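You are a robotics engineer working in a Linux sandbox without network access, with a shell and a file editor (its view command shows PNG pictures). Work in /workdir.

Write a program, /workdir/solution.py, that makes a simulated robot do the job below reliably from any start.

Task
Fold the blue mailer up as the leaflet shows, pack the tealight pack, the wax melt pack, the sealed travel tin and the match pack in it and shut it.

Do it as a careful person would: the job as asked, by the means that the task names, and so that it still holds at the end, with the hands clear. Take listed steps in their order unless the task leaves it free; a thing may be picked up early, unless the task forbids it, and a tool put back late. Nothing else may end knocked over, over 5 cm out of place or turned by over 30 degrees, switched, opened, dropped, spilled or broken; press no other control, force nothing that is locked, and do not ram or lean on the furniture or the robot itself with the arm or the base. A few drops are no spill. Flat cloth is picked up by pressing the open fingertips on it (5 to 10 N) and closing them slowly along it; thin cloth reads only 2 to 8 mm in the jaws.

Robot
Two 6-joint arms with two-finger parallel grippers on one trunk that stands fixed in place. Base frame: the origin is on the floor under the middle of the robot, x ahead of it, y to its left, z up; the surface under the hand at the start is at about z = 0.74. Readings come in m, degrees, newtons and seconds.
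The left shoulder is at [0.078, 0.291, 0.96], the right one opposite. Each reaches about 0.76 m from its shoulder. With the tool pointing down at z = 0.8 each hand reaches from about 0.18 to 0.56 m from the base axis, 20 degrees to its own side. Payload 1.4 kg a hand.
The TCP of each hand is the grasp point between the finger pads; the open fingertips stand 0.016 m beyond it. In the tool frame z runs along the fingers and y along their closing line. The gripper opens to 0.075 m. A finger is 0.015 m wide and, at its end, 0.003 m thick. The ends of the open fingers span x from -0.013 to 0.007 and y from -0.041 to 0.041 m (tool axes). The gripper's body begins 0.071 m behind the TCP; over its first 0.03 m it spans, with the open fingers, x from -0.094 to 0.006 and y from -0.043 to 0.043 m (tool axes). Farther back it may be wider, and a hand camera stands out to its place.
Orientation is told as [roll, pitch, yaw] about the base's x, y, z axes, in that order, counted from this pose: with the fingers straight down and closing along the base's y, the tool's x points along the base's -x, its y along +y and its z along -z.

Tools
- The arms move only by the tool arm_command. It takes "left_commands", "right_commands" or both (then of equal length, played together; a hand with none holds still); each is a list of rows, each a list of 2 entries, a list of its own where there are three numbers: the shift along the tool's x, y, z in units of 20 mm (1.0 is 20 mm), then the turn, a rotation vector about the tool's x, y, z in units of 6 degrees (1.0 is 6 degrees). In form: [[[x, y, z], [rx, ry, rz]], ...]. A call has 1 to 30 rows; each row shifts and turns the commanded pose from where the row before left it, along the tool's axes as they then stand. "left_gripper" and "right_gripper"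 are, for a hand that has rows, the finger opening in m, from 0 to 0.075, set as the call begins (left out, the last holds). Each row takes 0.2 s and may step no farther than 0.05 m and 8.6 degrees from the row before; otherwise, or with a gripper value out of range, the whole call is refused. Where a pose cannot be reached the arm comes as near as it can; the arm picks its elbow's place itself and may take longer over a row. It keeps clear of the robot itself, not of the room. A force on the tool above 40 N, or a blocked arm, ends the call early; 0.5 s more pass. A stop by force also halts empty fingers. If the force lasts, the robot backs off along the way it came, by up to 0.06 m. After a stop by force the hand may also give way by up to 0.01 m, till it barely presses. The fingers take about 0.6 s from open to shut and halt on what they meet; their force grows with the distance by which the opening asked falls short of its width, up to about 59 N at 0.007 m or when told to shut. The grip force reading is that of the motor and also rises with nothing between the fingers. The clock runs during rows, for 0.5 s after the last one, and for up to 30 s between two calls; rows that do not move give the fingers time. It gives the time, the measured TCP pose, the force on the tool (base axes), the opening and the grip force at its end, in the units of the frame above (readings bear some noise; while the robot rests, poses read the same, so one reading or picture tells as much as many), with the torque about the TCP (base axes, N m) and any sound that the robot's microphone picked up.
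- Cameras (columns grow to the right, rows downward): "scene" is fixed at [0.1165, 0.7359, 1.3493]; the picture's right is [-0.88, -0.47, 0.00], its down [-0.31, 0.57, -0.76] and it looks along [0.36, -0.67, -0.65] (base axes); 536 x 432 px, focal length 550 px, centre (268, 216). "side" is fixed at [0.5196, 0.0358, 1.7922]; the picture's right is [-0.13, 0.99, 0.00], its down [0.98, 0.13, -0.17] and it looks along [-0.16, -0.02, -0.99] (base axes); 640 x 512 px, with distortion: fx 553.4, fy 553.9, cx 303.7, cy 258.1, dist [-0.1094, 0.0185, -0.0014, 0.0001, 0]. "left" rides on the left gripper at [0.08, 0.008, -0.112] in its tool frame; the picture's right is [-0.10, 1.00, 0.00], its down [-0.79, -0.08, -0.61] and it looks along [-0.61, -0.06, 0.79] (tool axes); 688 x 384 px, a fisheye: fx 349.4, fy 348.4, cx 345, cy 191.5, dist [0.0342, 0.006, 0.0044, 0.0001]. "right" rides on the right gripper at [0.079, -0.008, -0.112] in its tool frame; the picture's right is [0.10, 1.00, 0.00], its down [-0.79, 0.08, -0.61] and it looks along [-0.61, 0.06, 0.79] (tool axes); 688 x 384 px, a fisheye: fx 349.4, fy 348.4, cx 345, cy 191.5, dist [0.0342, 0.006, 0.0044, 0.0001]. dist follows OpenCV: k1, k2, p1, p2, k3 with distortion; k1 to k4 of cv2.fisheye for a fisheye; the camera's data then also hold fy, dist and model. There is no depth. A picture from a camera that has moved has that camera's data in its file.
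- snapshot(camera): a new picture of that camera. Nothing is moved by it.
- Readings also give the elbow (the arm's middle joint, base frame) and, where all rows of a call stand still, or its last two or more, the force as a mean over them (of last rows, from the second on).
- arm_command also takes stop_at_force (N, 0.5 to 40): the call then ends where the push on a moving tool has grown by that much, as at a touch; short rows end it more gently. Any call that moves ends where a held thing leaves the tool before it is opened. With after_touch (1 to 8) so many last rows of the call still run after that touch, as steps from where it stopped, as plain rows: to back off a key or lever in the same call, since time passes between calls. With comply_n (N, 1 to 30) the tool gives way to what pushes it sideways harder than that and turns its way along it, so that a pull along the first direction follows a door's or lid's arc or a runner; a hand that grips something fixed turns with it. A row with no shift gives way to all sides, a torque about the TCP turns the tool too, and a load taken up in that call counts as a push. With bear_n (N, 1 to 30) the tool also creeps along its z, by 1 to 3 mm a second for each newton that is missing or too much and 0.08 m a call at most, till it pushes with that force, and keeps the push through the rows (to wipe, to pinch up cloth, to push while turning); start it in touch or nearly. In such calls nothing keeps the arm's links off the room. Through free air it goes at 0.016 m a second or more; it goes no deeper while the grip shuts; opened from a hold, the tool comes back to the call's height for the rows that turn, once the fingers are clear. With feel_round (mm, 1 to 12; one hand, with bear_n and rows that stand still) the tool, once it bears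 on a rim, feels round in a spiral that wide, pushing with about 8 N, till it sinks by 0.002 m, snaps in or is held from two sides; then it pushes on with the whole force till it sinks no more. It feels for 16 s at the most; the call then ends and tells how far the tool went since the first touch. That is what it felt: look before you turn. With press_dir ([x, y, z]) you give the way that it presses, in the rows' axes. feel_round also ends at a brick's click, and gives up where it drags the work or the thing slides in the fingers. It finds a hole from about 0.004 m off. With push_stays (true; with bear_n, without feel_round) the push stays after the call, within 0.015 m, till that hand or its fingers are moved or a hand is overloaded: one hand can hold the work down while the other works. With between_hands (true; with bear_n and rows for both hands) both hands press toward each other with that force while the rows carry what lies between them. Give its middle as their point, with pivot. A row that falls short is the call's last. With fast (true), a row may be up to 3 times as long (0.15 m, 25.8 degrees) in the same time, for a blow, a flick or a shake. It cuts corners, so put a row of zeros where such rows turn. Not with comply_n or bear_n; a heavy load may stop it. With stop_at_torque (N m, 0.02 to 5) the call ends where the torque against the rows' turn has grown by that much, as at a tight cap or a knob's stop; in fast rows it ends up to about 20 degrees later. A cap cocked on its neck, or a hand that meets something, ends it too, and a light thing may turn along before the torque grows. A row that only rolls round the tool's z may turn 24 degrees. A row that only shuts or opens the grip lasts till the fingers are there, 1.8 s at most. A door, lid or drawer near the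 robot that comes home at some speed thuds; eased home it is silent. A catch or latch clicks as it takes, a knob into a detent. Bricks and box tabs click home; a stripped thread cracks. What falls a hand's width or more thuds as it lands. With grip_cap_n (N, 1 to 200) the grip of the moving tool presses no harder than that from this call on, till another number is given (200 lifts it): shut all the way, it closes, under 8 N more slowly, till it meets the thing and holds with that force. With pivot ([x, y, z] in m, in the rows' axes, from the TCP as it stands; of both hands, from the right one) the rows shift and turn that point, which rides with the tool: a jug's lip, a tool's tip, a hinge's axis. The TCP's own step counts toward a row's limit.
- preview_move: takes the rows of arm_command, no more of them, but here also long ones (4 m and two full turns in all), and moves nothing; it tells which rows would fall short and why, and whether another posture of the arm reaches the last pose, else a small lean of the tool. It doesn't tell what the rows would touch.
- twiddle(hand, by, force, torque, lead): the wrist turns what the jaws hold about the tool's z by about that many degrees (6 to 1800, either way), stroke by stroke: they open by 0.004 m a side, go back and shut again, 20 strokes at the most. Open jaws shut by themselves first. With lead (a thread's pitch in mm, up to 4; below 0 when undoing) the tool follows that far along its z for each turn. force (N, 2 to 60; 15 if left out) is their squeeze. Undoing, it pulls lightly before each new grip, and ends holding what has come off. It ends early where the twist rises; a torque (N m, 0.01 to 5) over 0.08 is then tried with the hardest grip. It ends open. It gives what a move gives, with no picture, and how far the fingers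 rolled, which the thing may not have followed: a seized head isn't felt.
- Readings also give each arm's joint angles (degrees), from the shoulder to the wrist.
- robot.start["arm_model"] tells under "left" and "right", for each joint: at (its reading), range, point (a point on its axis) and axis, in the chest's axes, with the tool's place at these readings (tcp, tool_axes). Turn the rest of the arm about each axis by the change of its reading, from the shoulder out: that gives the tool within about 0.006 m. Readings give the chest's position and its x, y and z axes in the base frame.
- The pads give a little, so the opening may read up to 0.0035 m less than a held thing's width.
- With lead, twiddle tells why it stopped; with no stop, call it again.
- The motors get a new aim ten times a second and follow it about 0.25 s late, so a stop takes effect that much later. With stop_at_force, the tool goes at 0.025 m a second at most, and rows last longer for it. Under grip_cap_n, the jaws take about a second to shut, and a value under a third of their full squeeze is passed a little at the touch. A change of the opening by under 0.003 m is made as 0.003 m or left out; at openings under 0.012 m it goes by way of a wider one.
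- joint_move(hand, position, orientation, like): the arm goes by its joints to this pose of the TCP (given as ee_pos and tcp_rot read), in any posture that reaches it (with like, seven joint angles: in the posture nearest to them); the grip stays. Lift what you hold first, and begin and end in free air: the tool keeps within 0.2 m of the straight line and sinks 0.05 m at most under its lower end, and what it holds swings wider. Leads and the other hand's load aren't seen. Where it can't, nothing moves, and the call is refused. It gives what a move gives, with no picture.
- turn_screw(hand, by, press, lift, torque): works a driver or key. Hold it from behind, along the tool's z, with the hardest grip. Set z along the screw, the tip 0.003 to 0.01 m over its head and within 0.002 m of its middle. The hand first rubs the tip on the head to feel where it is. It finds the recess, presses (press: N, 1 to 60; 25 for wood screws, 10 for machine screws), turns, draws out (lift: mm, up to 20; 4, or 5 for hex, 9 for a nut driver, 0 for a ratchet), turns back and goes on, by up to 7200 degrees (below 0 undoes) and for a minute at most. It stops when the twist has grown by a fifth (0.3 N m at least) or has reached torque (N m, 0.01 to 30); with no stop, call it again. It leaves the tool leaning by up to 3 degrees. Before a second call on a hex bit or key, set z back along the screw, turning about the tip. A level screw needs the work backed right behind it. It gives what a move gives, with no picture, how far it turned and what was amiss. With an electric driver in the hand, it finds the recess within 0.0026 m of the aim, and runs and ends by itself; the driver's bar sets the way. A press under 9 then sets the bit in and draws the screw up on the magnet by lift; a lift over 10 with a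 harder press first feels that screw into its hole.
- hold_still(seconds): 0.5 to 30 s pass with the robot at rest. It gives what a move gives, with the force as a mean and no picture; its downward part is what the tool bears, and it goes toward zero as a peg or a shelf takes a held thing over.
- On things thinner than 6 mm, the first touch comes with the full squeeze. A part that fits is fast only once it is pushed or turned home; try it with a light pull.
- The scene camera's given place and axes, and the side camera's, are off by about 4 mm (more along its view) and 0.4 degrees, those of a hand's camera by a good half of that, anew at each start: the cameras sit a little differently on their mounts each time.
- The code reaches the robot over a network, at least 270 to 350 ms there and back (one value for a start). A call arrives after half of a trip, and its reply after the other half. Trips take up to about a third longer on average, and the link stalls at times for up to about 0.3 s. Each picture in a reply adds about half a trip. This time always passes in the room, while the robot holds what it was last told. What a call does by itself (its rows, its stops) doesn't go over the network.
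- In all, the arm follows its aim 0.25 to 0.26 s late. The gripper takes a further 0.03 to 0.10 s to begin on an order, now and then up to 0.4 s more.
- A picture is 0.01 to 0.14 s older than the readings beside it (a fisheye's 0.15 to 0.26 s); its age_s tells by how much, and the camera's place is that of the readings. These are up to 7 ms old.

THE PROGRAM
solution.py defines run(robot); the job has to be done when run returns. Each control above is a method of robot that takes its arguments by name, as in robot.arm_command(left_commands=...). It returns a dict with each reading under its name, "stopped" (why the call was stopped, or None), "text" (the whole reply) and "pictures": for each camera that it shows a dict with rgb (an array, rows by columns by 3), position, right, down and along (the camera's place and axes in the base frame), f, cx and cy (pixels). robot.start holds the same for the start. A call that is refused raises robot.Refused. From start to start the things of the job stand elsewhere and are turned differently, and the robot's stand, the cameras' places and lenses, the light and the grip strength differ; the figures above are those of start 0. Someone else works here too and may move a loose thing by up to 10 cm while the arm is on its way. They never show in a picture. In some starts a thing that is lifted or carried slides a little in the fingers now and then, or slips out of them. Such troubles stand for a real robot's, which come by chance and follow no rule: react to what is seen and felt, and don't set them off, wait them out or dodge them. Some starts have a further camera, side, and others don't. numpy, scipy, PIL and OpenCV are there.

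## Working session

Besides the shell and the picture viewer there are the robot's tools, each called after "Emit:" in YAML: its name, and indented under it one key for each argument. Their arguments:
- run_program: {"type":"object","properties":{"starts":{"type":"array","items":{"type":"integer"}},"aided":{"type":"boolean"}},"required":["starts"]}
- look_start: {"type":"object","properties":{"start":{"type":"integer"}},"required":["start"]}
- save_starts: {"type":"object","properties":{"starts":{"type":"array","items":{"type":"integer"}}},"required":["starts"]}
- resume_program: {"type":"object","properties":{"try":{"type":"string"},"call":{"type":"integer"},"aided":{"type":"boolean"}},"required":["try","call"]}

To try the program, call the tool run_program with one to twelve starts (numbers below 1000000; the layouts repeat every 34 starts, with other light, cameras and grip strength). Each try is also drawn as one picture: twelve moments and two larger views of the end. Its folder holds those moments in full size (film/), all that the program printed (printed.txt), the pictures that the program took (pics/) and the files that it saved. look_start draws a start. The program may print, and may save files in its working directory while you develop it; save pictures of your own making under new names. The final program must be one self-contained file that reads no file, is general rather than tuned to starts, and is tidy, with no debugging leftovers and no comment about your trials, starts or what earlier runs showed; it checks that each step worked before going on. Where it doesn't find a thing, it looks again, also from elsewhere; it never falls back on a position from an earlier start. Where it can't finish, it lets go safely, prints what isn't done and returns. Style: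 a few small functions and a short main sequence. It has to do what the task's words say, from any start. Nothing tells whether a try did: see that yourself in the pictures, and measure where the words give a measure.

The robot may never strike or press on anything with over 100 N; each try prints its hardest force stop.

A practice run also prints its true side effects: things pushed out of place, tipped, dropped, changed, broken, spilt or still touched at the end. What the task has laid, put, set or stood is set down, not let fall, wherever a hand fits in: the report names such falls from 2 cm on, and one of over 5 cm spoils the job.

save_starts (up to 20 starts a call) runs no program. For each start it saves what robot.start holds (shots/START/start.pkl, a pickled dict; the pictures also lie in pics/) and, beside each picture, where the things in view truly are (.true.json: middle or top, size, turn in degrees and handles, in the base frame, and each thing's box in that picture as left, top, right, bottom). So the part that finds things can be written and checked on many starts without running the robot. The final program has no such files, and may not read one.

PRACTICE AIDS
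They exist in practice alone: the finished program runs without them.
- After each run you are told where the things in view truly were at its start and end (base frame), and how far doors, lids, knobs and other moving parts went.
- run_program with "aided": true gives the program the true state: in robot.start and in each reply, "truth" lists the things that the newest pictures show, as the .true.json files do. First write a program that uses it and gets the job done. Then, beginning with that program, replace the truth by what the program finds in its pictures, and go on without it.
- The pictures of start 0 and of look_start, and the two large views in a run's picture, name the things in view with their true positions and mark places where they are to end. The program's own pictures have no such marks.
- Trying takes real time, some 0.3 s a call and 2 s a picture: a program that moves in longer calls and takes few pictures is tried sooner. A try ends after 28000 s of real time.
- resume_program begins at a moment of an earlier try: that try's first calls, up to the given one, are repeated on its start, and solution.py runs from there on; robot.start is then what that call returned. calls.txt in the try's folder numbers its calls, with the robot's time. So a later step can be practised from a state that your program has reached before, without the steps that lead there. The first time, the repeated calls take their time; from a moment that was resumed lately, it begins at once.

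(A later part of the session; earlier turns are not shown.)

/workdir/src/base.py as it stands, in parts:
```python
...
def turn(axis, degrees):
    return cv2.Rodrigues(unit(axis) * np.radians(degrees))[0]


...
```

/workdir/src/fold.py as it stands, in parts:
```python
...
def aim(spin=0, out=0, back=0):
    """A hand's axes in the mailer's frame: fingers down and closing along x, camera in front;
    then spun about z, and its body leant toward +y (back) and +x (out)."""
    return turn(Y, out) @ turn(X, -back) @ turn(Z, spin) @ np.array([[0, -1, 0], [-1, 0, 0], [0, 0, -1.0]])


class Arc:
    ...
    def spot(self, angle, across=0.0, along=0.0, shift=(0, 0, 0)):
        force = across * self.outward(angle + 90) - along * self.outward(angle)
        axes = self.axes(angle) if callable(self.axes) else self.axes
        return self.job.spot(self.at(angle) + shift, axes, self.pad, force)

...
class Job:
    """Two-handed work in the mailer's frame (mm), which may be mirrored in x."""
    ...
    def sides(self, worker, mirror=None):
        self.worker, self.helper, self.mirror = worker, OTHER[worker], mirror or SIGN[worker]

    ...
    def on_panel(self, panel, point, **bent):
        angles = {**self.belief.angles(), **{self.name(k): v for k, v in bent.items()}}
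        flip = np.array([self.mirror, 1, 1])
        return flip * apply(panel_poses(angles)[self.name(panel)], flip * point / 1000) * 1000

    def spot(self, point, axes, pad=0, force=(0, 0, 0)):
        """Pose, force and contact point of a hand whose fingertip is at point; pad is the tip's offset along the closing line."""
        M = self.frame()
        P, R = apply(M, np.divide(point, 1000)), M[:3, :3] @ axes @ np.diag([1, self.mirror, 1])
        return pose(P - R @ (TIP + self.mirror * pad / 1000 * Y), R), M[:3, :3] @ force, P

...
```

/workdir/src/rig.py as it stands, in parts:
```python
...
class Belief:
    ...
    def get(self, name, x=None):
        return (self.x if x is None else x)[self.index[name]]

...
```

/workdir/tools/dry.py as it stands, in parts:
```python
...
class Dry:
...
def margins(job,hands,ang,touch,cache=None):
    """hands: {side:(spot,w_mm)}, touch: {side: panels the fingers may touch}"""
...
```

Emit:
resume_program:
  try: "044_start14"
  call: 258
  aided: true

```text
start 14: the program ran to its end; ended at 531 s after 78 calls; force stops 0; side effects: none; picture: runs/045_start14/film.png
truly, at the start (base frame, m): blue mailer middle [0.435, -0.082, 0.741], turned 2.0 degrees; tealight pack middle [0.445, 0.307, 0.749], turned 145.0 degrees; blue mailer inside top [0.435, -0.078, 0.743], turned 2.0 degrees; wax melt pack middle [0.692, 0.286, 0.749], turned -147.0 degrees; sealed travel tin middle [0.583, -0.344, 0.75], turned 106.0 degrees; match pack middle [0.487, -0.296, 0.748], turned 131.0 degrees; blue votive cup middle [0.39, -0.51, 0.766], turned -90.0 degrees; green votive cup middle [0.39, -0.61, 0.766], turned -90.0 degrees; white votive cup middle [0.49, -0.51, 0.766], turned -90.0 degrees;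 red votive cup middle [0.49, -0.61, 0.766], turned -90.0 degrees; blue mailer left lid wing middle [0.325, 0.09, 0.741], turned to 0.0 degrees (shut 90.0, open 0.0); blue mailer left back ear middle [0.316, 0.001, 0.741], turned to 0.0 degrees (shut 90.0, open 0.0); blue mailer lid middle [0.429, 0.093, 0.741], turned to -0.0 degrees (shut 90.0, open 0.0); blue mailer left inner wall middle [0.249, -0.089, 0.741], turned to -0.0 degrees (shut 90.0, open 0.0); blue mailer left wall top middle [0.281, -0.088, 0.741], turned to -0.0 degrees (shut 90.0, open 0.0); blue mailer tuck flap middle [0.426, 0.175, 0.741], turned to -0.0 degrees (shut 90.0, open 0.0)
truly, at the end (base frame, m): blue mailer middle [0.358, 0.084, 0.741], turned -109.0 degrees; tealight pack middle [0.445, 0.307, 0.749], turned 145.0 degrees; blue mailer inside top [0.362, 0.082, 0.743], turned -109.0 degrees; wax melt pack middle [0.692, 0.286, 0.749], turned -147.0 degrees; sealed travel tin middle [0.583, -0.344, 0.75], turned 106.0 degrees; match pack middle [0.56, -0.277, 0.748], turned 130.0 degrees; blue mailer lid middle [0.39, 0.073, 0.852], turned to 24.1 degrees (shut 90.0, open 0.0); blue mailer right lid wing middle [0.347, 0.006, 0.844], turned to 103.0 degrees (shut 90.0, open 0.0); blue mailer tuck flap middle [0.348, 0.087, 0.888], turned to 101.0 degrees (shut 90.0, open 0.0); blue mailer right wall top middle [0.329, -0.002, 0.8], turned to 80.3 degrees (shut 90.0, open 0.0); blue mailer left lid wing middle [0.397, 0.156, 0.844], turned to 92.6 degrees (shut 90.0, open 0.0); blue mailer back wall middle [0.413, 0.065, 0.771], turned to 90.9 degrees (shut 90.0, open 0.0); blue mailer right outer wall middle [0.328, -0.005, 0.771], turned to 89.6 degrees (shut 90.0, open 0.0);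 blue mailer right inner wall middle [0.33, 0.002, 0.772], turned to 98.8 degrees (shut 90.0, open 0.0); blue mailer left wall top middle [0.387, 0.169, 0.8], turned to 80.3 degrees (shut 90.0, open 0.0); blue mailer right front ear middle [0.298, 0.009, 0.769], turned to 89.5 degrees (shut 90.0, open 0.0)
truly, parts that move: blue mailer left lid wing turns from 90 (shut) to 0 (open) degrees: 0 at the start, -0.9 to 172 on the way, 92.6 at the end; blue mailer left back ear turns from 90 (shut) to 0 (open) degrees: 0 at the start, 0 to 89.5 on the way, 89.5 at the end; blue mailer lid turns from 90 (shut) to 0 (open) degrees: -0 at the start, -5.4 to 30.6 on the way, 24.1 at the end; blue mailer left inner wall turns from 90 (shut) to 0 (open) degrees: -0 at the start, -0 to 99 on the way, 98.9 at the end; blue mailer left wall top turns from 90 (shut) to 0 (open) degrees: -0 at the start, -0 to 80.3 on the way, 80.3 at the end; blue mailer tuck flap turns from 90 (shut) to 0 (open) degrees: -0 at the start, -0 to 169.7 on the way, 101 at the end; blue mailer front wall turns from 90 (shut) to 0 (open) degrees: 90.1 at the start, 90.1 to 90.2 on the way, 90.1 at the end; blue mailer right inner wall turns from 90 (shut) to 0 (open) degrees: 98.9 at the start, 98.8 to 98.9 on the way, 98.8 at the end
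] F[-0.1  0.  -6.8] w2.3
  #9 ready n319 at 428 -12 -92.9 err -4 1 0 wingR=169(172)
 469.9 wing 5>13.7 T3.3       | L [111.8  54.8 103.1] F[ 1.3 -3.6  0.7] w61.6 | R [-57.9  55.2 108.9] F[-1.7  6.9 -8.6] w6.5
 471.5 wing 25>21.6 T3.0      | L [112.   50.4 103.3] F[ 0.4 -3.3  0.8] w61.6 | R [-59.6  55.6 108.3] F[ 1.1  5.1 -8.4] w6.5
 473.0 wing 45>39.8 T2.8      | L [106.7  42.2 104. ] F[-0.2 -3.2  0.7] w61.6 | R [-60.1  56.1 108.5] F[ 2.2  4.  -8.4] w6.5
 474.2 wing 65>62.7 T2.1      | L [ 99.7  31.4 103.3] F[-1.4 -1.7  0.5] w61.6 | R [-58.1  54.6 108.3] F[ 2.5  2.9 -7.8] w6.5
 475.4 wing 85>87.0 T1.2      | L [ 87.   24.7 103.7] F[-1.2 -0.3  0.5] w61.9 | R [-58.4  55.2 108.4] F[ 2.4  1.4 -7.9] w6.5
 476.6 wing 105>100.7 T2.2    | L [ 78.8  26.3 103.1] F[-2.   1.3  0.1] w61.9 | R [-59.   55.5 108.5] F[ 2.3  1.  -7.8] w6.5
 478.2 wing 125>127.6 T2.0    | L [ 62.9  29.2 105.8] F[-1.6  1.2  0.3] w61.9 | R [-58.9  55.5 108.7] F[ 3.1 -0.  -7.8] w6.5
 479.2 wing 130>133.9 T2.6    | L [ 59.4  31.1 108.2] F[-1.9  1.8  0.1] w61.9 | R [-58.8  55.6 108.3] F[ 2.7 -0.3 -7.7] w6.5
 481.0 squeezed               | L [ 58.7  62.2 107.1] F[0.2 0.1 0.3] w5.3 | R [-60.5  56.6 108.4] F[ 1.6  1.  -7.9] w6.1
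  #12 rest n282 at 431 -14 -93.0 err -4 -0 1 wingL=88(93) wingR=169(172)
STATE 485.3
  #15 lowered n313 at 443 -5 -93.0 err -7 -2 0 lid=23(23) wingL=88(93) wingR=94(104)
STATE 495.3
 503.9 lid 43>53.6 T0.1       | L [ 45.8  -0.7 108.6] F[-0.4  0.2 -0.3] w0.0
 505.0 lid 56>54.9 T-0.1      | L [ 43.4   2.1 104.3] F[-0.5  0.4 -0.1] w0.0
  #18 half shut n5 at 442 -5 -92.9 err 39 -52 0 lid=55(23) wingL=88(93) wingR=94(103)
 510.7 guided                 | L [ 44.1   4.2 104.7] F[-0.6  0.3 -0.3] w0.0 | R [-42.8 -39.2 102.5] F[ 1.3  3.9 -2.1] w0.0
  #21 guided n29 at 431 -3 -93.7 err 26 -58 -3 lid=53(23) tuck=112(104) wingL=88(93) wingR=94(103)
 515.2 entered                | L [ 49.6 -12.3  76.7] F[-0.3 -0.5 -0.8] w0.0 | R [-38.3 -40.   78.9] F[ 0.8  1.5 -0.8] w0.0
  #24 entered n4 at 430 -3 -93.8 err 60 -86 -1 lid=72(23) tuck=105(113) wingL=88(93) wingR=94(103)
 520.3 lid 82>87.7 T3.7       | L [ 54.3 -20.9  66.7] F[-2.1  0.6 -3.7] w0.0
 521.5 lid 90>88.6 T6.5       | L [ 54.7 -20.7  65.4] F[-4.1  1.5 -6.6] w0.0
 523.7 pressed                | L [ 63.9 -24.5  55.9] F[ -4.5   0.6 -13.1] w0.0
  #27 pressed n1 at 430 -3 -93.8 err 76 -92 11 lid=90(31) tuck=90(103) wingL=88(93) wingR=94(103)
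  #30 shut n3 at 429 -5 -93.8 err 71 -89 15 lid=90(24) tuck=90(101) wingL=88(93) wingR=94(103)
```

```bash
cd /workdir; head -12 runs/045_start14/printed.txt | cut -c1-120
cat > /tmp/s.py <<'E'
import sys; sys.path.insert(0,'/workdir/tools')
from dry import *
BOX=dict(front=90,back=90,lid=0,**{k+s:v for s in 'LR' for k,v in dict(fear=90,bear=90,outer=90,top=80,inner=99,wing=88).items()})
rig=Dry(0.42,0,-90,**BOX); job=Job(rig); job.sides('R')
for spin in (-90,90):
    for lean in (20,35,50,65):
        o=[]
        for lid,t in ((0,0),(0,20),(0,60),(0,100),(0,125),(-15,125),(45,65)):
            sp=job.spot(job.on_panel('tuck',(-45,252,1),lid=lid,tuck=t),turn(X,lid+t)@aim(spin,-lean,0))
            m=margins(job,{'L':(sp,2.5)},dict(lid=lid,tuck=t),{'L':['tuck']})
            o.append('%d/%s'%(m['ik'],m.get('card','')))
        print(spin,lean,o,m)
E
python3 /tmp/s.py
```

```text
  #3 clamp n316 at 422 -10 -91.8 err -3 -1 -1
 438.4 clamped                | R [ 92.2  54.7 215.3] F[ 0.2 -0.5  0.6] w61.9 | L [-67.4  64.2  95.1] F[ 1.1  0.8 -7.4] 
  #6 ready n338 at 427 -11 -92.4 err -4 0 -0
 446.1 wing 5>19.5 T3.3       | R [116.9  50.2 103.9] F[ 0.3 -3.5 -0.1] w61.6 | L [-68.4  60.1  95.1] F[-2.5  5.1 -7.7] 
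 447.7 wing 25>25.2 T3.3      | R [116.8  46.4 104.4] F[-0.5 -3.3 -0.1] w61.6 | L [-70.1  60.3  95.1] F[ 0.1  3.4 -7.8] 
 448.9 wing 45>39.1 T3.5      | R [113.1  38.1 104.1] F[-2.1 -2.8 -0.4] w61.6 | L [-69.3  59.7  94.8] F[ 1.4  3.1 -7.6] 
 450.3 wing 64>68.1 T2.6      | R [101.   21.9 102.6] F[-2.1 -1.5  0.2] w61.9 | L [-69.2  60.1  94.6] F[ 2.3  2.  -7.6] 
 451.5 wing 84>81.5 T2.8      | R [ 91.3  20.9 104.1] F[-3.   0.6 -0.4] w61.9 | L [-69.3  60.3  95.3] F[ 2.9  1.  -7.5] 
 452.8 wing 104>102.7 T2.8    | R [ 76.9  20.6 105.3] F[-2.7  1.  -0.1] w61.9 | L [-69.7  60.5  94.7] F[ 3.4  0.  -7.4] 
 454.0 wing 124>119.9 T4.9    | R [ 67.3  27.1 108.6] F[-4.3  2.4 -0.8] w62.3 | L [-69.9  60.6  95.5] F[ 3.7 -0.8 -7.6] 
 455.2 wing 130>136.4 T3.7    | R [ 61.1  35.3 110.2] F[-3.4  1.7 -0.3] w62.3 | L [-65.6  57.6  96. ] F[ 4.8 -2.2 -7.1] 
 457.2 squeezed               | R [ 59.9  54.  109.6] F[-1.2  1.5 -1.2] w6.5 | L [-66.2  59.2  95. ] F[-0.1  0.  -6.8] w
-90 20 ['7/18', '45/17', '44/17', '-23/', '-99/', '-32/', '-99/'] {'ik': -99, 'body': -45, 'low': 3}
-90 35 ['24/17', '56/16', '36/16', '-26/', '-99/', '-33/', '-99/'] {'ik': -99, 'body': -51, 'low': 16}
-90 50 ['39/16', '49/15', '33/14', '-25/', '-99/', '-30/', '-99/'] {'ik': -99, 'body': -45, 'low': 31}
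-90 65 ['27/15', '32/14', '35/14', '-19/', '-99/', '-23/', '-99/'] {'ik': -99, 'body': -10, 'low': 45}
90 20 ['7/18', '6/17', '14/16', '-28/', '-99/', '-36/', '-99/'] {'ik': -99, 'body': -15, 'low': 40}
90 35 ['10/16', '10/16', '17/15', '-23/', '-99/', '-30/', '-99/'] {'ik': -99, 'body': -26, 'low': 38}
90 50 ['10/13', '11/12', '19/10', '-15/', '-39/', '-21/', '-99/'] {'ik': -99, 'body': 26, 'low': 51}
90 65 ['6/2', '9/2', '18/1', '-5/', '-26/', '-9/', '-35/'] {'ik': -35, 'body': 73, 'low': 63}
```

```bash
cd /workdir && wc -l src/*.py tools/* && cat src/base.py src/blank.py
```

```text
   96 src/base.py
   44 src/blank.py
   95 src/dev.py
   11 src/e1.py
  150 src/fold.py
   99 src/lid.py
   67 src/oldrig.py
  192 src/rig.py
  149 src/see.py
  166 src/steps.py
   34 tools/armid.py
   34 tools/armid2.py
   24 tools/armid3.py
   21 tools/cam.py
  105 tools/dry.py
   26 tools/err.py
   23 tools/geo.py
   25 tools/keep.py
   20 tools/keep2.py
    5 tools/kins.py
   13 tools/logs.py
    3 tools/mk.sh
   97 tools/model.py
   14 tools/mont.py
   40 tools/pnp.py
   16 tools/tab.py
 1569 total
import numpy as np
import cv2
from scipy.optimize import least_squares
from scipy.spatial.transform import Rotation as Rot

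DOWN = np.diag([-1.0, 1.0, -1.0])


def unit(v):
    v = np.asarray(v, float)
    return v / np.linalg.norm(v)


def turn(axis, degrees):
    return cv2.Rodrigues(unit(axis) * np.radians(degrees))[0]


def pose(p, R=np.eye(3)):
    T = np.eye(4)
    T[:3, :3], T[:3, 3] = R, p
    return T


def apply(T, P):
    return np.asarray(P, float) @ T[:3, :3].T + T[:3, 3]


def rpy(r, p, y):
    return Rot.from_euler('xyz', [r, p, y], degrees=True).as_matrix() @ DOWN


def rotvec(R):
    return Rot.from_matrix(R).as_rotvec()


def blend(A, B, s):
    w = rotvec(A[:3, :3].T @ B[:3, :3])
    return pose(A[:3, 3] + s * (B[:3, 3] - A[:3, 3]), A[:3, :3] @ Rot.from_rotvec(s * w).as_matrix())


def apart(A, B):
    return np.linalg.norm(A[:3, 3] - B[:3, 3]), np.degrees(np.linalg.norm(rotvec(A[:3, :3].T @ B[:3, :3])))


class Kin:
    def __init__(self, model, chest):
        use = [0, 1, 3, 4, 5, 6]
        self.at = np.radians(np.array(model['at'])[use])
        self.lo, self.hi = np.radians(np.array(model['range'])[use]).T
        self.point = np.array(model['point'])[use] + chest
        self.axis = np.array([unit(a) for a in np.array(model['axis'])[use]])
        R = Rot.from_matrix(np.array(model['tool_axes']).T).as_matrix()
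        self.tool = pose(np.array(model['tcp']) + chest, R)
        self.K = [np.cross(np.eye(3), a) for a in self.axis]

    def fk(self, q):
        R, t, pts, axes = np.eye(3), np.zeros(3), [], []
        for K, a, p, d in zip(self.K, self.axis, self.point, q - self.at):
            pts.append(R @ p + t)
            axes.append(R @ a)
            J = np.eye(3) + np.sin(d) * K + (1 - np.cos(d)) * K @ K
            t, R = t + R @ (p - J @ p), R @ J
        return pose(t, R) @ self.tool, np.array(pts), np.array(axes)

    def jac(self, q):
        T, pts, axes = self.fk(q)
        return T, np.vstack([np.cross(axes, T[:3, 3] - pts).T, axes.T])

    def ik(self, T, q=None):
        q = self.at.copy() if q is None else q.copy()
        for _ in range(60):
            F, J = self.jac(q)
            e = np.r_[T[:3, 3] - F[:3, 3], cv2.Rodrigues(T[:3, :3] @ F[:3, :3].T)[0].ravel()]
            if np.abs(e).max() < 2e-5:
                return q, np.degrees(min((q - self.lo).min(), (self.hi - q).min()))
            d = J.T @ np.linalg.solve(J @ J.T + 1e-4 * np.eye(6), e)
            q = np.clip(q + d * min(1, 0.4 / np.abs(d).max()), self.lo - 0.7, self.hi + 0.7)
        return q, -99.0


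def project(p, P):
    d = np.asarray(P, float) - np.asarray(p['position'])
    x, y, z = d @ np.asarray(p['right']), d @ np.asarray(p['down']), d @ np.asarray(p['along'])
    if p.get('model') == 'fisheye':
        r = np.hypot(x, y) + 1e-12
        t, k = np.arctan2(r, z), p['dist']
        t = t * (1 + k[0] * t ** 2 + k[1] * t ** 4 + k[2] * t ** 6 + k[3] * t ** 8)
        u, v = x / r * t, y / r * t
    else:
        u, v = x / z, y / z
        if 'dist' in p:
            k1, k2, p1, p2, k3 = p['dist']
            r2 = u * u + v * v
            g = 1 + k1 * r2 + k2 * r2 ** 2 + k3 * r2 ** 3
            u, v = u * g + 2 * p1 * u * v + p2 * (r2 + 2 * u * u), v * g + p1 * (r2 + 2 * v * v) + 2 * p2 * u * v
    return np.stack([p['cx'] + p['f'] * u, p['cy'] + p.get('fy', p['f']) * v], -1)
from base import *

CARD = 0.0025


def mirrored(points):
    return points + [(-x, y) for x, y in points[::-1]]


def build_panels():
    """name -> (parent, point on the crease, its axis, outline) in mm, in the flat blank's frame."""
    X, Y = np.array([1.0, 0, 0]), np.array([0, 1.0, 0])
    panels = {
        'base': (None, None, None, mirrored([(93, -59), (93, 59)])),
        'front': ('base', (0, -59), -X, mirrored([(0, -106), (6, -108), (9, -112), (10, -116.5), (90, -116.5), (90, -59)])),
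        'back': ('base', (0, 59), X, mirrored([(90, 59), (90, 117)])),
        'lid': ('back', (0, 117), X, mirrored([(82, 117), (82, 231.4)])),
        'tuck': ('lid', (0, 231.4), X, mirrored([(77.5, 231.4), (77.5, 264), (75, 273), (69, 280), (60, 283)])),
    }
    ear = [(90, 62), (140, 62), (145, 66), (145, 98), (121, 112), (90, 115)]
    for side, s in (('L', -1), ('R', 1)):
        parts = {
            'outer': ('base', 93.2, [(93.2, -59.5), (151.2, -59.5), (151.2, 59.5), (93.2, 59.5)]),
            'top': ('outer' + side, 151.2, [(151.2, -55.5), (158, -55.5), (158, 55.5), (151.2, 55.5)]),
            'inner': ('top' + side, 158, [(158, -55.5), (214, -52.5), (214, 52.5), (158, 55.5)]),
            'fear': ('front', 90, [(x, -y) for x, y in ear[::-1]]),
            'bear': ('back', 90, ear),
            'wing': ('lid', 82, [(82, 120), (92, 122), (103, 129), (113, 139), (122, 152), (131, 168), (131, 207), (82, 225)]),
        }
        for name, (parent, x, outline) in parts.items():
            panels[name + side] = (parent, (s * x, 0), -s * Y, [(s * u, v) for u, v in outline][::s])
    return panels


PANELS = build_panels()


def panel_poses(angles):
    poses = {'base': np.eye(4)}
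    for name, (parent, point, axis, _) in PANELS.items():
        if parent:
            R, p = turn(axis, angles.get(name, 0.0)), np.array([*point, CARD * 500]) / 1000
            poses[name] = poses[parent] @ pose(p - R @ p, R)
    return poses
```

```bash
cd /workdir && cat src/rig.py src/see.py
```

```text
from base import *
from blank import *
from see import *

TABLE = 0.74
SPRING = np.array([80, 80, 80, 10, 10, 10.0])
FLEX = np.array([0.31, 0.07, 0.03, 0.04, 0.1, 0.11])
APEX = np.array([[0.007, -0.0385, 0.0133], [0.007, 0.0385, 0.0133]])
NAME = {'L': 'left', 'R': 'right'}
FOLDS = list(PANELS)[1:]


class Belief:
    """A Gaussian over the arms' and cameras' errors, the mailer's place and its fold angles."""
    ARM = [0.05] * 6 + [0.004] * 3 + [0.008] * 3
    CAMERA = [0.004, 0.004, 0.007] + [0.007] * 3
    PARTS = dict(left=ARM, right=ARM, scene=CAMERA, side=CAMERA, jitter=[0.0006] * 3 + [0.002] * 3,
                 place=[0.02, 0.02, 0.1], **{name: [0.05] for name in FOLDS})

    def __init__(self):
        ends = np.cumsum([len(v) for v in self.PARTS.values()])
        self.index = {k: np.arange(e - len(v), e) for (k, v), e in zip(self.PARTS.items(), ends)}
        self.x = np.zeros(ends[-1])
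        self.cov = np.diag(np.concatenate(list(self.PARTS.values())) ** 2)

    def get(self, name, x=None):
        return (self.x if x is None else x)[self.index[name]]

    def reset(self, name, value, spread):
        i = self.index[name]
        self.x[i], self.cov[i], self.cov[:, i] = value, 0, 0
        self.cov[i, i] = np.square(spread)

    def loosen(self, name, spread):
        i = self.index[name]
        self.cov[i, i] += np.square(spread)

    def place(self, x=None):
        p = self.get('place', x)
        return pose([p[0], p[1], TABLE], turn([0, 0, 1], np.degrees(p[2])))

    def angles(self, x=None):
        return {name: float(self.get(name, x)[0]) for name in FOLDS}

    def frames(self, x=None):
        return frames_of(self.place(x), self.angles(x))

    def update(self, views, reaches):
        """Fits the belief to the edges in the views: (camera, function from the state to the posed picture)."""
        self.reset('jitter', 0, self.PARTS['jitter'])
        sigma = np.sqrt(np.diag(self.cov))
        parts = {camera for camera, _ in views} | {'jitter', 'place'} | {f for f in FOLDS if sigma[self.index[f]] > 0.1}
        active = np.concatenate([self.index[k] for k in parts])
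        prior, x = np.linalg.inv(self.cov / np.outer(sigma, sigma)), self.x.copy()
        for reach in reaches:
            frames = self.frames(x)
            found = [(view, find_edges(view(x), frames, reach)) for _, view in views]
            found = [(view, e) for view, e in found if e]
            if not found:
                return 0

            def misfit(x):
                frames = self.frames(x)
                return np.concatenate([edge_misfit(view(x), frames, e) for view, e in found])
            r0, x0 = misfit(x), x.copy()
            J = np.zeros((len(r0), len(x)))
            for i in active:
                J[:, i] = (misfit(x + np.eye(len(x))[i] * sigma[i] * 0.01) - r0) * 100
            for scale in np.geomspace(reach / 2, max(0.5, reach / 8), 8):
                r = r0 + J @ ((x - x0) / sigma)
                w = 0.25 / (1 + (r / scale) ** 2) ** 2 / max(1, scale) ** 2
                H = J.T @ (J * w[:, None]) + prior
                x = x - sigma * np.linalg.solve(H, J.T @ (w * r) + prior @ ((x - self.x) / sigma))
        self.x, self.cov = x, np.linalg.inv(H) * np.outer(sigma, sigma)
        self.found = found
        return int((abs(misfit(x)) < 1.2).sum())


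class Hand:
    """One arm: turns true poses and forces into commands, and readings into true poses and forces."""

    def __init__(self, rig, side):
        start = rig.robot.start
        self.rig, self.name = rig, NAME[side]
        self.kin = Kin(start['arm_model'][self.name], np.array(start['chest position']))
        self.cmd = self.read()
        self.mount = np.linalg.inv(self.cmd) @ camera_pose(start['pictures'][self.name])
        self.shift = np.zeros(3)

    def reading(self, key):
        return self.rig.last[self.name + '_' + key]

    def read(self):
        return pose(self.reading('ee_pos'), rpy(*self.reading('tcp_rot')))

    def solve(self, T):
        return self.kin.ik(T, np.radians(self.reading('joint angles'))[[0, 1, 3, 4, 5, 6]])[0]

    def bent(self, read):
        q = self.solve(read)
        return q + FLEX * (q - self.solve(self.cmd))

    def corrected(self, q, x=None):
        e = self.rig.belief.get(self.name, x)
        T = self.kin.fk(q + e[:6])[0]
        return pose(T[:3, 3] + e[6:9], cv2.Rodrigues(e[9:])[0] @ T[:3, :3])

    def true(self):
        return self.corrected(self.bent(self.read()))

    def command(self, T, *loads):
        """The command under which the tool stands at T while it exerts the loads: force, point, force, point ..."""
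        e = self.rig.belief.get(self.name)
        q = self.solve(pose(T[:3, 3] - e[6:9], cv2.Rodrigues(-e[9:])[0] @ T[:3, :3]))
        wrench = sum((np.r_[force, np.cross(point - T[:3, 3], force)] for force, point in zip(loads[::2], loads[1::2])), np.zeros(6))
        sprung = self.kin.jac(q)[1].T @ wrench / SPRING
        sprung /= max(1, np.degrees(abs(sprung).max()) / 13)
        return self.kin.fk(q - e[:6] + (1 + FLEX) * sprung)[0]

    def push(self):
        """The force that the fingertips exert, from how far the joints are sprung."""
        q = self.solve(self.read())
        T, J = self.kin.jac(q)
        A = J[:3].T + np.cross(J[3:].T, T[:3, :3] @ [0, 0, 0.015])
        return np.linalg.lstsq(A / SPRING[:, None], self.solve(self.cmd) - q, rcond=None)[0]

    def view(self, pic):
        q = self.bent(camera_pose(pic) @ np.linalg.inv(self.mount))
        belief, mount = self.rig.belief, pose(-self.shift) @ self.mount
        return lambda x: posed(pic, self.corrected(q, x) @ twist(belief.get('jitter', x)) @ mount)

    def tip_shift(self, pic):
        """Where the open fingertips stand in the hand camera's picture, as a shift of the tool."""
        pic = posed(pic, self.mount)
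        tips = [find_tip(pic, uv) for uv in project(pic, APEX)]
        if any(t is None for t in tips):
            return None
        fit = least_squares(lambda m: (project(pic, APEX + m / 1000) - tips).ravel(), np.zeros(3))
        return fit.x / 1000 if abs(fit.fun).max() < 1.5 else None


class Rig:
    def __init__(self, robot):
        self.robot, self.last, self.belief = robot, robot.start, Belief()
        self.hands = {side: Hand(self, side) for side in 'LR'}

    def send(self, paths, step=0.02, deg=6.0, grip=None, wait=0, **options):
        """Plays the commanded poses of both hands together; False if the robot stopped short."""
        grip = grip or {}
        paths = {h: [self.hands[h].cmd] + paths.get(h, []) for h in {*paths, *grip}}
        n = max(2, *map(len, paths.values()))
        paths = {h: p + p[-1:] * (n - len(p)) for h, p in paths.items()}
        ways = {h: p[:1] for h, p in paths.items()}
        for i in range(1, n):
            gaps = [apart(p[i - 1], p[i]) for p in paths.values()]
            k = max(1, *(int(np.ceil(max(d / step, a / deg) - 1e-6)) for d, a in gaps))
            for h, p in paths.items():
                ways[h] += [blend(p[i - 1], p[i], (j + 1) / k) for j in range(k)]
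        ways = {h: w + w[-1:] * wait for h, w in ways.items()}
        for first in range(0, max(map(len, ways.values())) - 1, 30):
            call = dict(options)
            for h, way in ways.items():
                way = way[first:first + 31]
                steps = [np.linalg.inv(A) @ B for A, B in zip(way, way[1:])]
                call[NAME[h] + '_commands'] = [[(D[:3, 3] / 0.02).tolist(), (np.degrees(rotvec(D[:3, :3])) / 6).tolist()] for D in steps]
                if h in grip:
                    call[NAME[h] + '_gripper'] = float(grip[h])
                self.hands[h].cmd = way[-1]
            self.last = self.robot.arm_command(**call)
            odd = [l for l in self.last['text'].split('\n') if not l.startswith(('clock', 'left', 'right', 'chest', 'stopped'))]
            if odd or self.last['stopped']:
                print('  !!', self.last['clock'], self.last['stopped'], odd)
            if self.last['stopped']:
                for h in ways:
                    self.hands[h].cmd = self.hands[h].read()
                return False
        return True

    def move(self, **options):
        """Moves the hands (L=, R=) through true poses; a tuple adds the force to push with there."""
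        paths = {h: options.pop(h) for h in 'LR' if h in options}
        paths = {h: p if isinstance(p, list) else [p] for h, p in paths.items()}
        return self.send({h: [self.hands[h].command(*(a if isinstance(a, tuple) else (a,))) for a in p] for h, p in paths.items()}, **options)

    def view(self, camera):
        reply = self.robot.snapshot(camera=camera)
        self.truth = reply.get('truth')
        pic = self.pic = reply['pictures'][camera]
        for hand in self.hands.values():
            if hand.name == camera:
                return camera, hand.view(pic)
        return camera, lambda x: posed(pic, camera_pose(pic) @ twist(self.belief.get(camera, x)))
from base import *
from blank import *

SLOTS = [[(sx * 84, sy * 18.5), (sx * 84, sy * 43.5), (sx * 89, sy * 43.5), (sx * 89, sy * 18.5)][::sx * sy] for sx in (-1, 1) for sy in (-1, 1)]


def edge_samples(spacing=4.0):
    """Points along every panel's outline: panel number, point, direction of the edge."""
    rows = []
    for k, (name, panel) in enumerate(PANELS.items()):
        for outline in [panel[3]] + (SLOTS if name == 'base' else []):
            for a, b in zip(np.array(outline, float), np.roll(outline, -1, 0)):
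                n = int(np.linalg.norm(b - a) / spacing)
                rows += [[k, *(a + (b - a) * (i + 0.5) / n) / 1000, CARD / 2, *unit(b - a), 0] for i in range(n)]
    rows = np.array(rows)
    return rows[:, 0].astype(int), rows[:, 1:4], rows[:, 4:]


def panel_masks():
    masks = np.zeros((len(PANELS), 900, 900), np.uint8)
    for mask, (name, panel) in zip(masks, PANELS.items()):
        for outline, value in [(panel[3], 1)] + [(s, 0) for s in SLOTS if name == 'base']:
            cv2.fillPoly(mask, [np.int32((np.array(outline) + (225, 140)) * 32)], value, shift=4)
    return masks


EDGE_PANEL, EDGE_POINT, EDGE_ALONG = edge_samples()
MASKS = panel_masks()


def cast(frames, origin, rays):
    """For rays from origin: the number of the first panel met (-1: none) and how far along the ray it is."""
    first, depth = np.full(len(rays), -1), np.full(len(rays), np.inf)
    for k, T in enumerate(frames):
        o, d = T[:3, :3].T @ (origin - T[:3, 3]), rays @ T[:3, :3]
        t = (CARD / 2 - o[2]) / (d[:, 2] + 1e-12)
        cell = np.clip((o[:2] + t[:, None] * d[:, :2] + (0.225, 0.14)) * 2000 + 0.5, 0, 899).astype(int)
        hit = (t > 0) & (t < depth) & (MASKS[k, cell[:, 1], cell[:, 0]] > 0)
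        first[hit], depth[hit] = k, t[hit]
    return first, depth


def frames_of(M, angles):
    return np.array([M @ T for T in panel_poses(angles).values()])


def camera_pose(pic):
    return pose(pic['position'], Rot.from_matrix(np.array([pic['right'], pic['down'], pic['along']]).T).as_matrix())


def posed(pic, C):
    return dict(pic, position=C[:3, 3], right=C[:3, 0], down=C[:3, 1], along=C[:3, 2])


def sample(image, uv):
    uv = uv.astype(np.float32)
    return cv2.remap(image, uv[..., 0], uv[..., 1], cv2.INTER_LINEAR, borderMode=cv2.BORDER_REPLICATE)


def blueness(rgb):
    rgb = rgb.astype(np.float32)
    return (rgb[..., 2] - rgb[..., 0]) / (rgb[..., 2] + rgb[..., 0] + 12)


def find_edges(pic, frames, reach):
    """Seeks the blank's visible outline in a picture, up to reach pixels from where the model puts it."""
    F, eye = frames[EDGE_PANEL], np.asarray(pic['position'])
    R = F[:, :3, :3]
    P = np.einsum('nij,nj->ni', R, EDGE_POINT) + F[:, :3, 3]
    along, normal = np.einsum('nij,nj->ni', R, EDGE_ALONG), R[:, :, 2]
    out = np.cross(P - eye, along)
    out *= (np.sign(np.sum(out * np.cross(along, normal), 1)) / (np.linalg.norm(out, axis=1) + 1e-12))[:, None]
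    face = np.sign(np.sum(out * normal, 1))[:, None] * CARD / 2
    own, near = cast(frames, eye, P - 0.0012 * out - eye)
    behind, _ = cast(frames, eye, P + 0.002 * out - eye)
    P = P + face * normal
    uv = project(pic, P)
    t = project(pic, P + 0.001 * along) - uv
    n = np.c_[t[:, 1], -t[:, 0]] / (np.linalg.norm(t, axis=1, keepdims=True) + 1e-9)
    n *= np.sign(np.sum(n * (project(pic, P + 0.001 * out) - uv), 1))[:, None]
    h, w = pic['rgb'].shape[:2]
    ok = (own == EDGE_PANEL) & (behind < 0) & (uv > 3).all(1) & (uv < (w - 4, h - 4)).all(1) & ((P - eye) @ pic['along'] > 0.02)
    if ok.sum() < 5:
        return None
    i = np.flatnonzero(ok)
    s = np.arange(-reach - 3, reach + 3.1, 0.5)
    side = np.c_[n[i, 1], -n[i, 0]][:, None]
    line = uv[i, None] + s[None, :, None] * n[i, None]
    rgb = sum(sample(pic['rgb'], line + d * side).astype(np.float32) for d in (-1, 0, 1)) / 3
    blue, red = blueness(rgb), rgb[..., 0]
    fall = (blue[:, 2:-10] - blue[:, 10:-2]) * (blue[:, :-12] > 0.06) * (blue[:, 12:] < -0.03) * (red[:, 12:] > 50)
    j = np.argmax(fall * np.exp(-0.25 * (s[6:-6] / reach) ** 2), 1)
    rows = np.arange(len(i))[:, None]
    window = (rgb[..., 0] - 0.5 * rgb[..., 2])[rows, j[:, None] + np.arange(13)]
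    low, high = window[:, :6].min(1, keepdims=True), window[:, 7:].max(1, keepdims=True)
    rise = np.clip((window - low) / (high - low + 1e-6), 0, 1)
    rise[np.arange(13) < np.argmin(window[:, :6], 1)[:, None]] = 0
    rise[np.arange(13) > 7 + np.argmax(window[:, 7:], 1)[:, None]] = 1
    offset = s[6 + j] + 3.25 - 0.5 * rise.sum(1)
    good = fall[rows[:, 0], j] > 0.12
    i, offset = i[good], offset[good]
    return dict(panel=EDGE_PANEL[i], point=EDGE_POINT[i] + face[i] * [0, 0, 1], uv=uv[i] + offset[:, None] * n[i], normal=n[i], sought=int(ok.sum()))


def edge_misfit(pic, frames, e):
    F = frames[e['panel']]
    P = np.einsum('nij,nj->ni', F[:, :3, :3], e['point']) + F[:, :3, 3]
    return np.sum((project(pic, P) - e['uv']) * e['normal'], 1)


def twist(x):
    return pose(x[:3], cv2.Rodrigues(x[3:6])[0])


def fit_edges(model, spread, reaches, x=None):
    """Robust fit of the parameters x (prior: zero +- spread); model(x) gives the pictures and the panels' frames."""
    spread = np.asarray(spread, float)
    x = np.zeros(len(spread)) if x is None else x.copy()
    for reach in reaches:
        pics, frames = model(x)
        edges = [find_edges(p, frames, reach) for p in pics]

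        def misfit(x):
            pics, frames = model(x)
            return np.concatenate([edge_misfit(p, frames, e) for p, e in zip(pics, edges) if e] + [[]])
        r0, x0 = misfit(x), x.copy()
        J = np.array([(misfit(x + d) - r0) / 1e-3 for d in np.diag(spread * 1e-3)]).T
        for scale in np.geomspace(reach / 2, max(0.5, reach / 8), 8):
            r = r0 + J @ ((x - x0) / spread)
            w = 0.25 / (1 + (r / scale) ** 2) ** 2 / max(1, scale) ** 2
            H = J.T @ (J * w[:, None]) + np.eye(len(x))
            x = x - spread * np.linalg.solve(H, J.T @ (w * r) + x / spread)
    r = misfit(x)
    return x, dict(cov=np.linalg.inv(H) * np.outer(spread, spread), r=r, edges=edges, good=int((abs(r) < 1.2).sum()))


def find_tip(pic, guess):
    """The pixel of the dark fingertip's apex near guess, or None."""
    u, v = np.int32(guess) - (24, 22)
    light = cv2.resize(pic['rgb'][v:v + 50, u:u + 48].max(2).astype(np.float32), None, fx=4, fy=4, interpolation=cv2.INTER_CUBIC)
    finger, ground = np.percentile(light[150:], 15), np.median(light[:30])
    if ground < 1.5 * finger + 10:
        return None
    _, labels = cv2.connectedComponents(np.uint8(light < (finger + ground) / 2))
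    rows, cols = np.nonzero(labels == np.argmax(np.bincount(labels[-1], minlength=2)[1:]) + 1)
    if len(rows) < 800 or rows.min() < 8:
        return None
    top = rows < rows.min() + 10
    return np.array([u + (cols[top].mean() + 0.5) / 4 - 0.5, v + rows.min() / 4 - 0.5])
```

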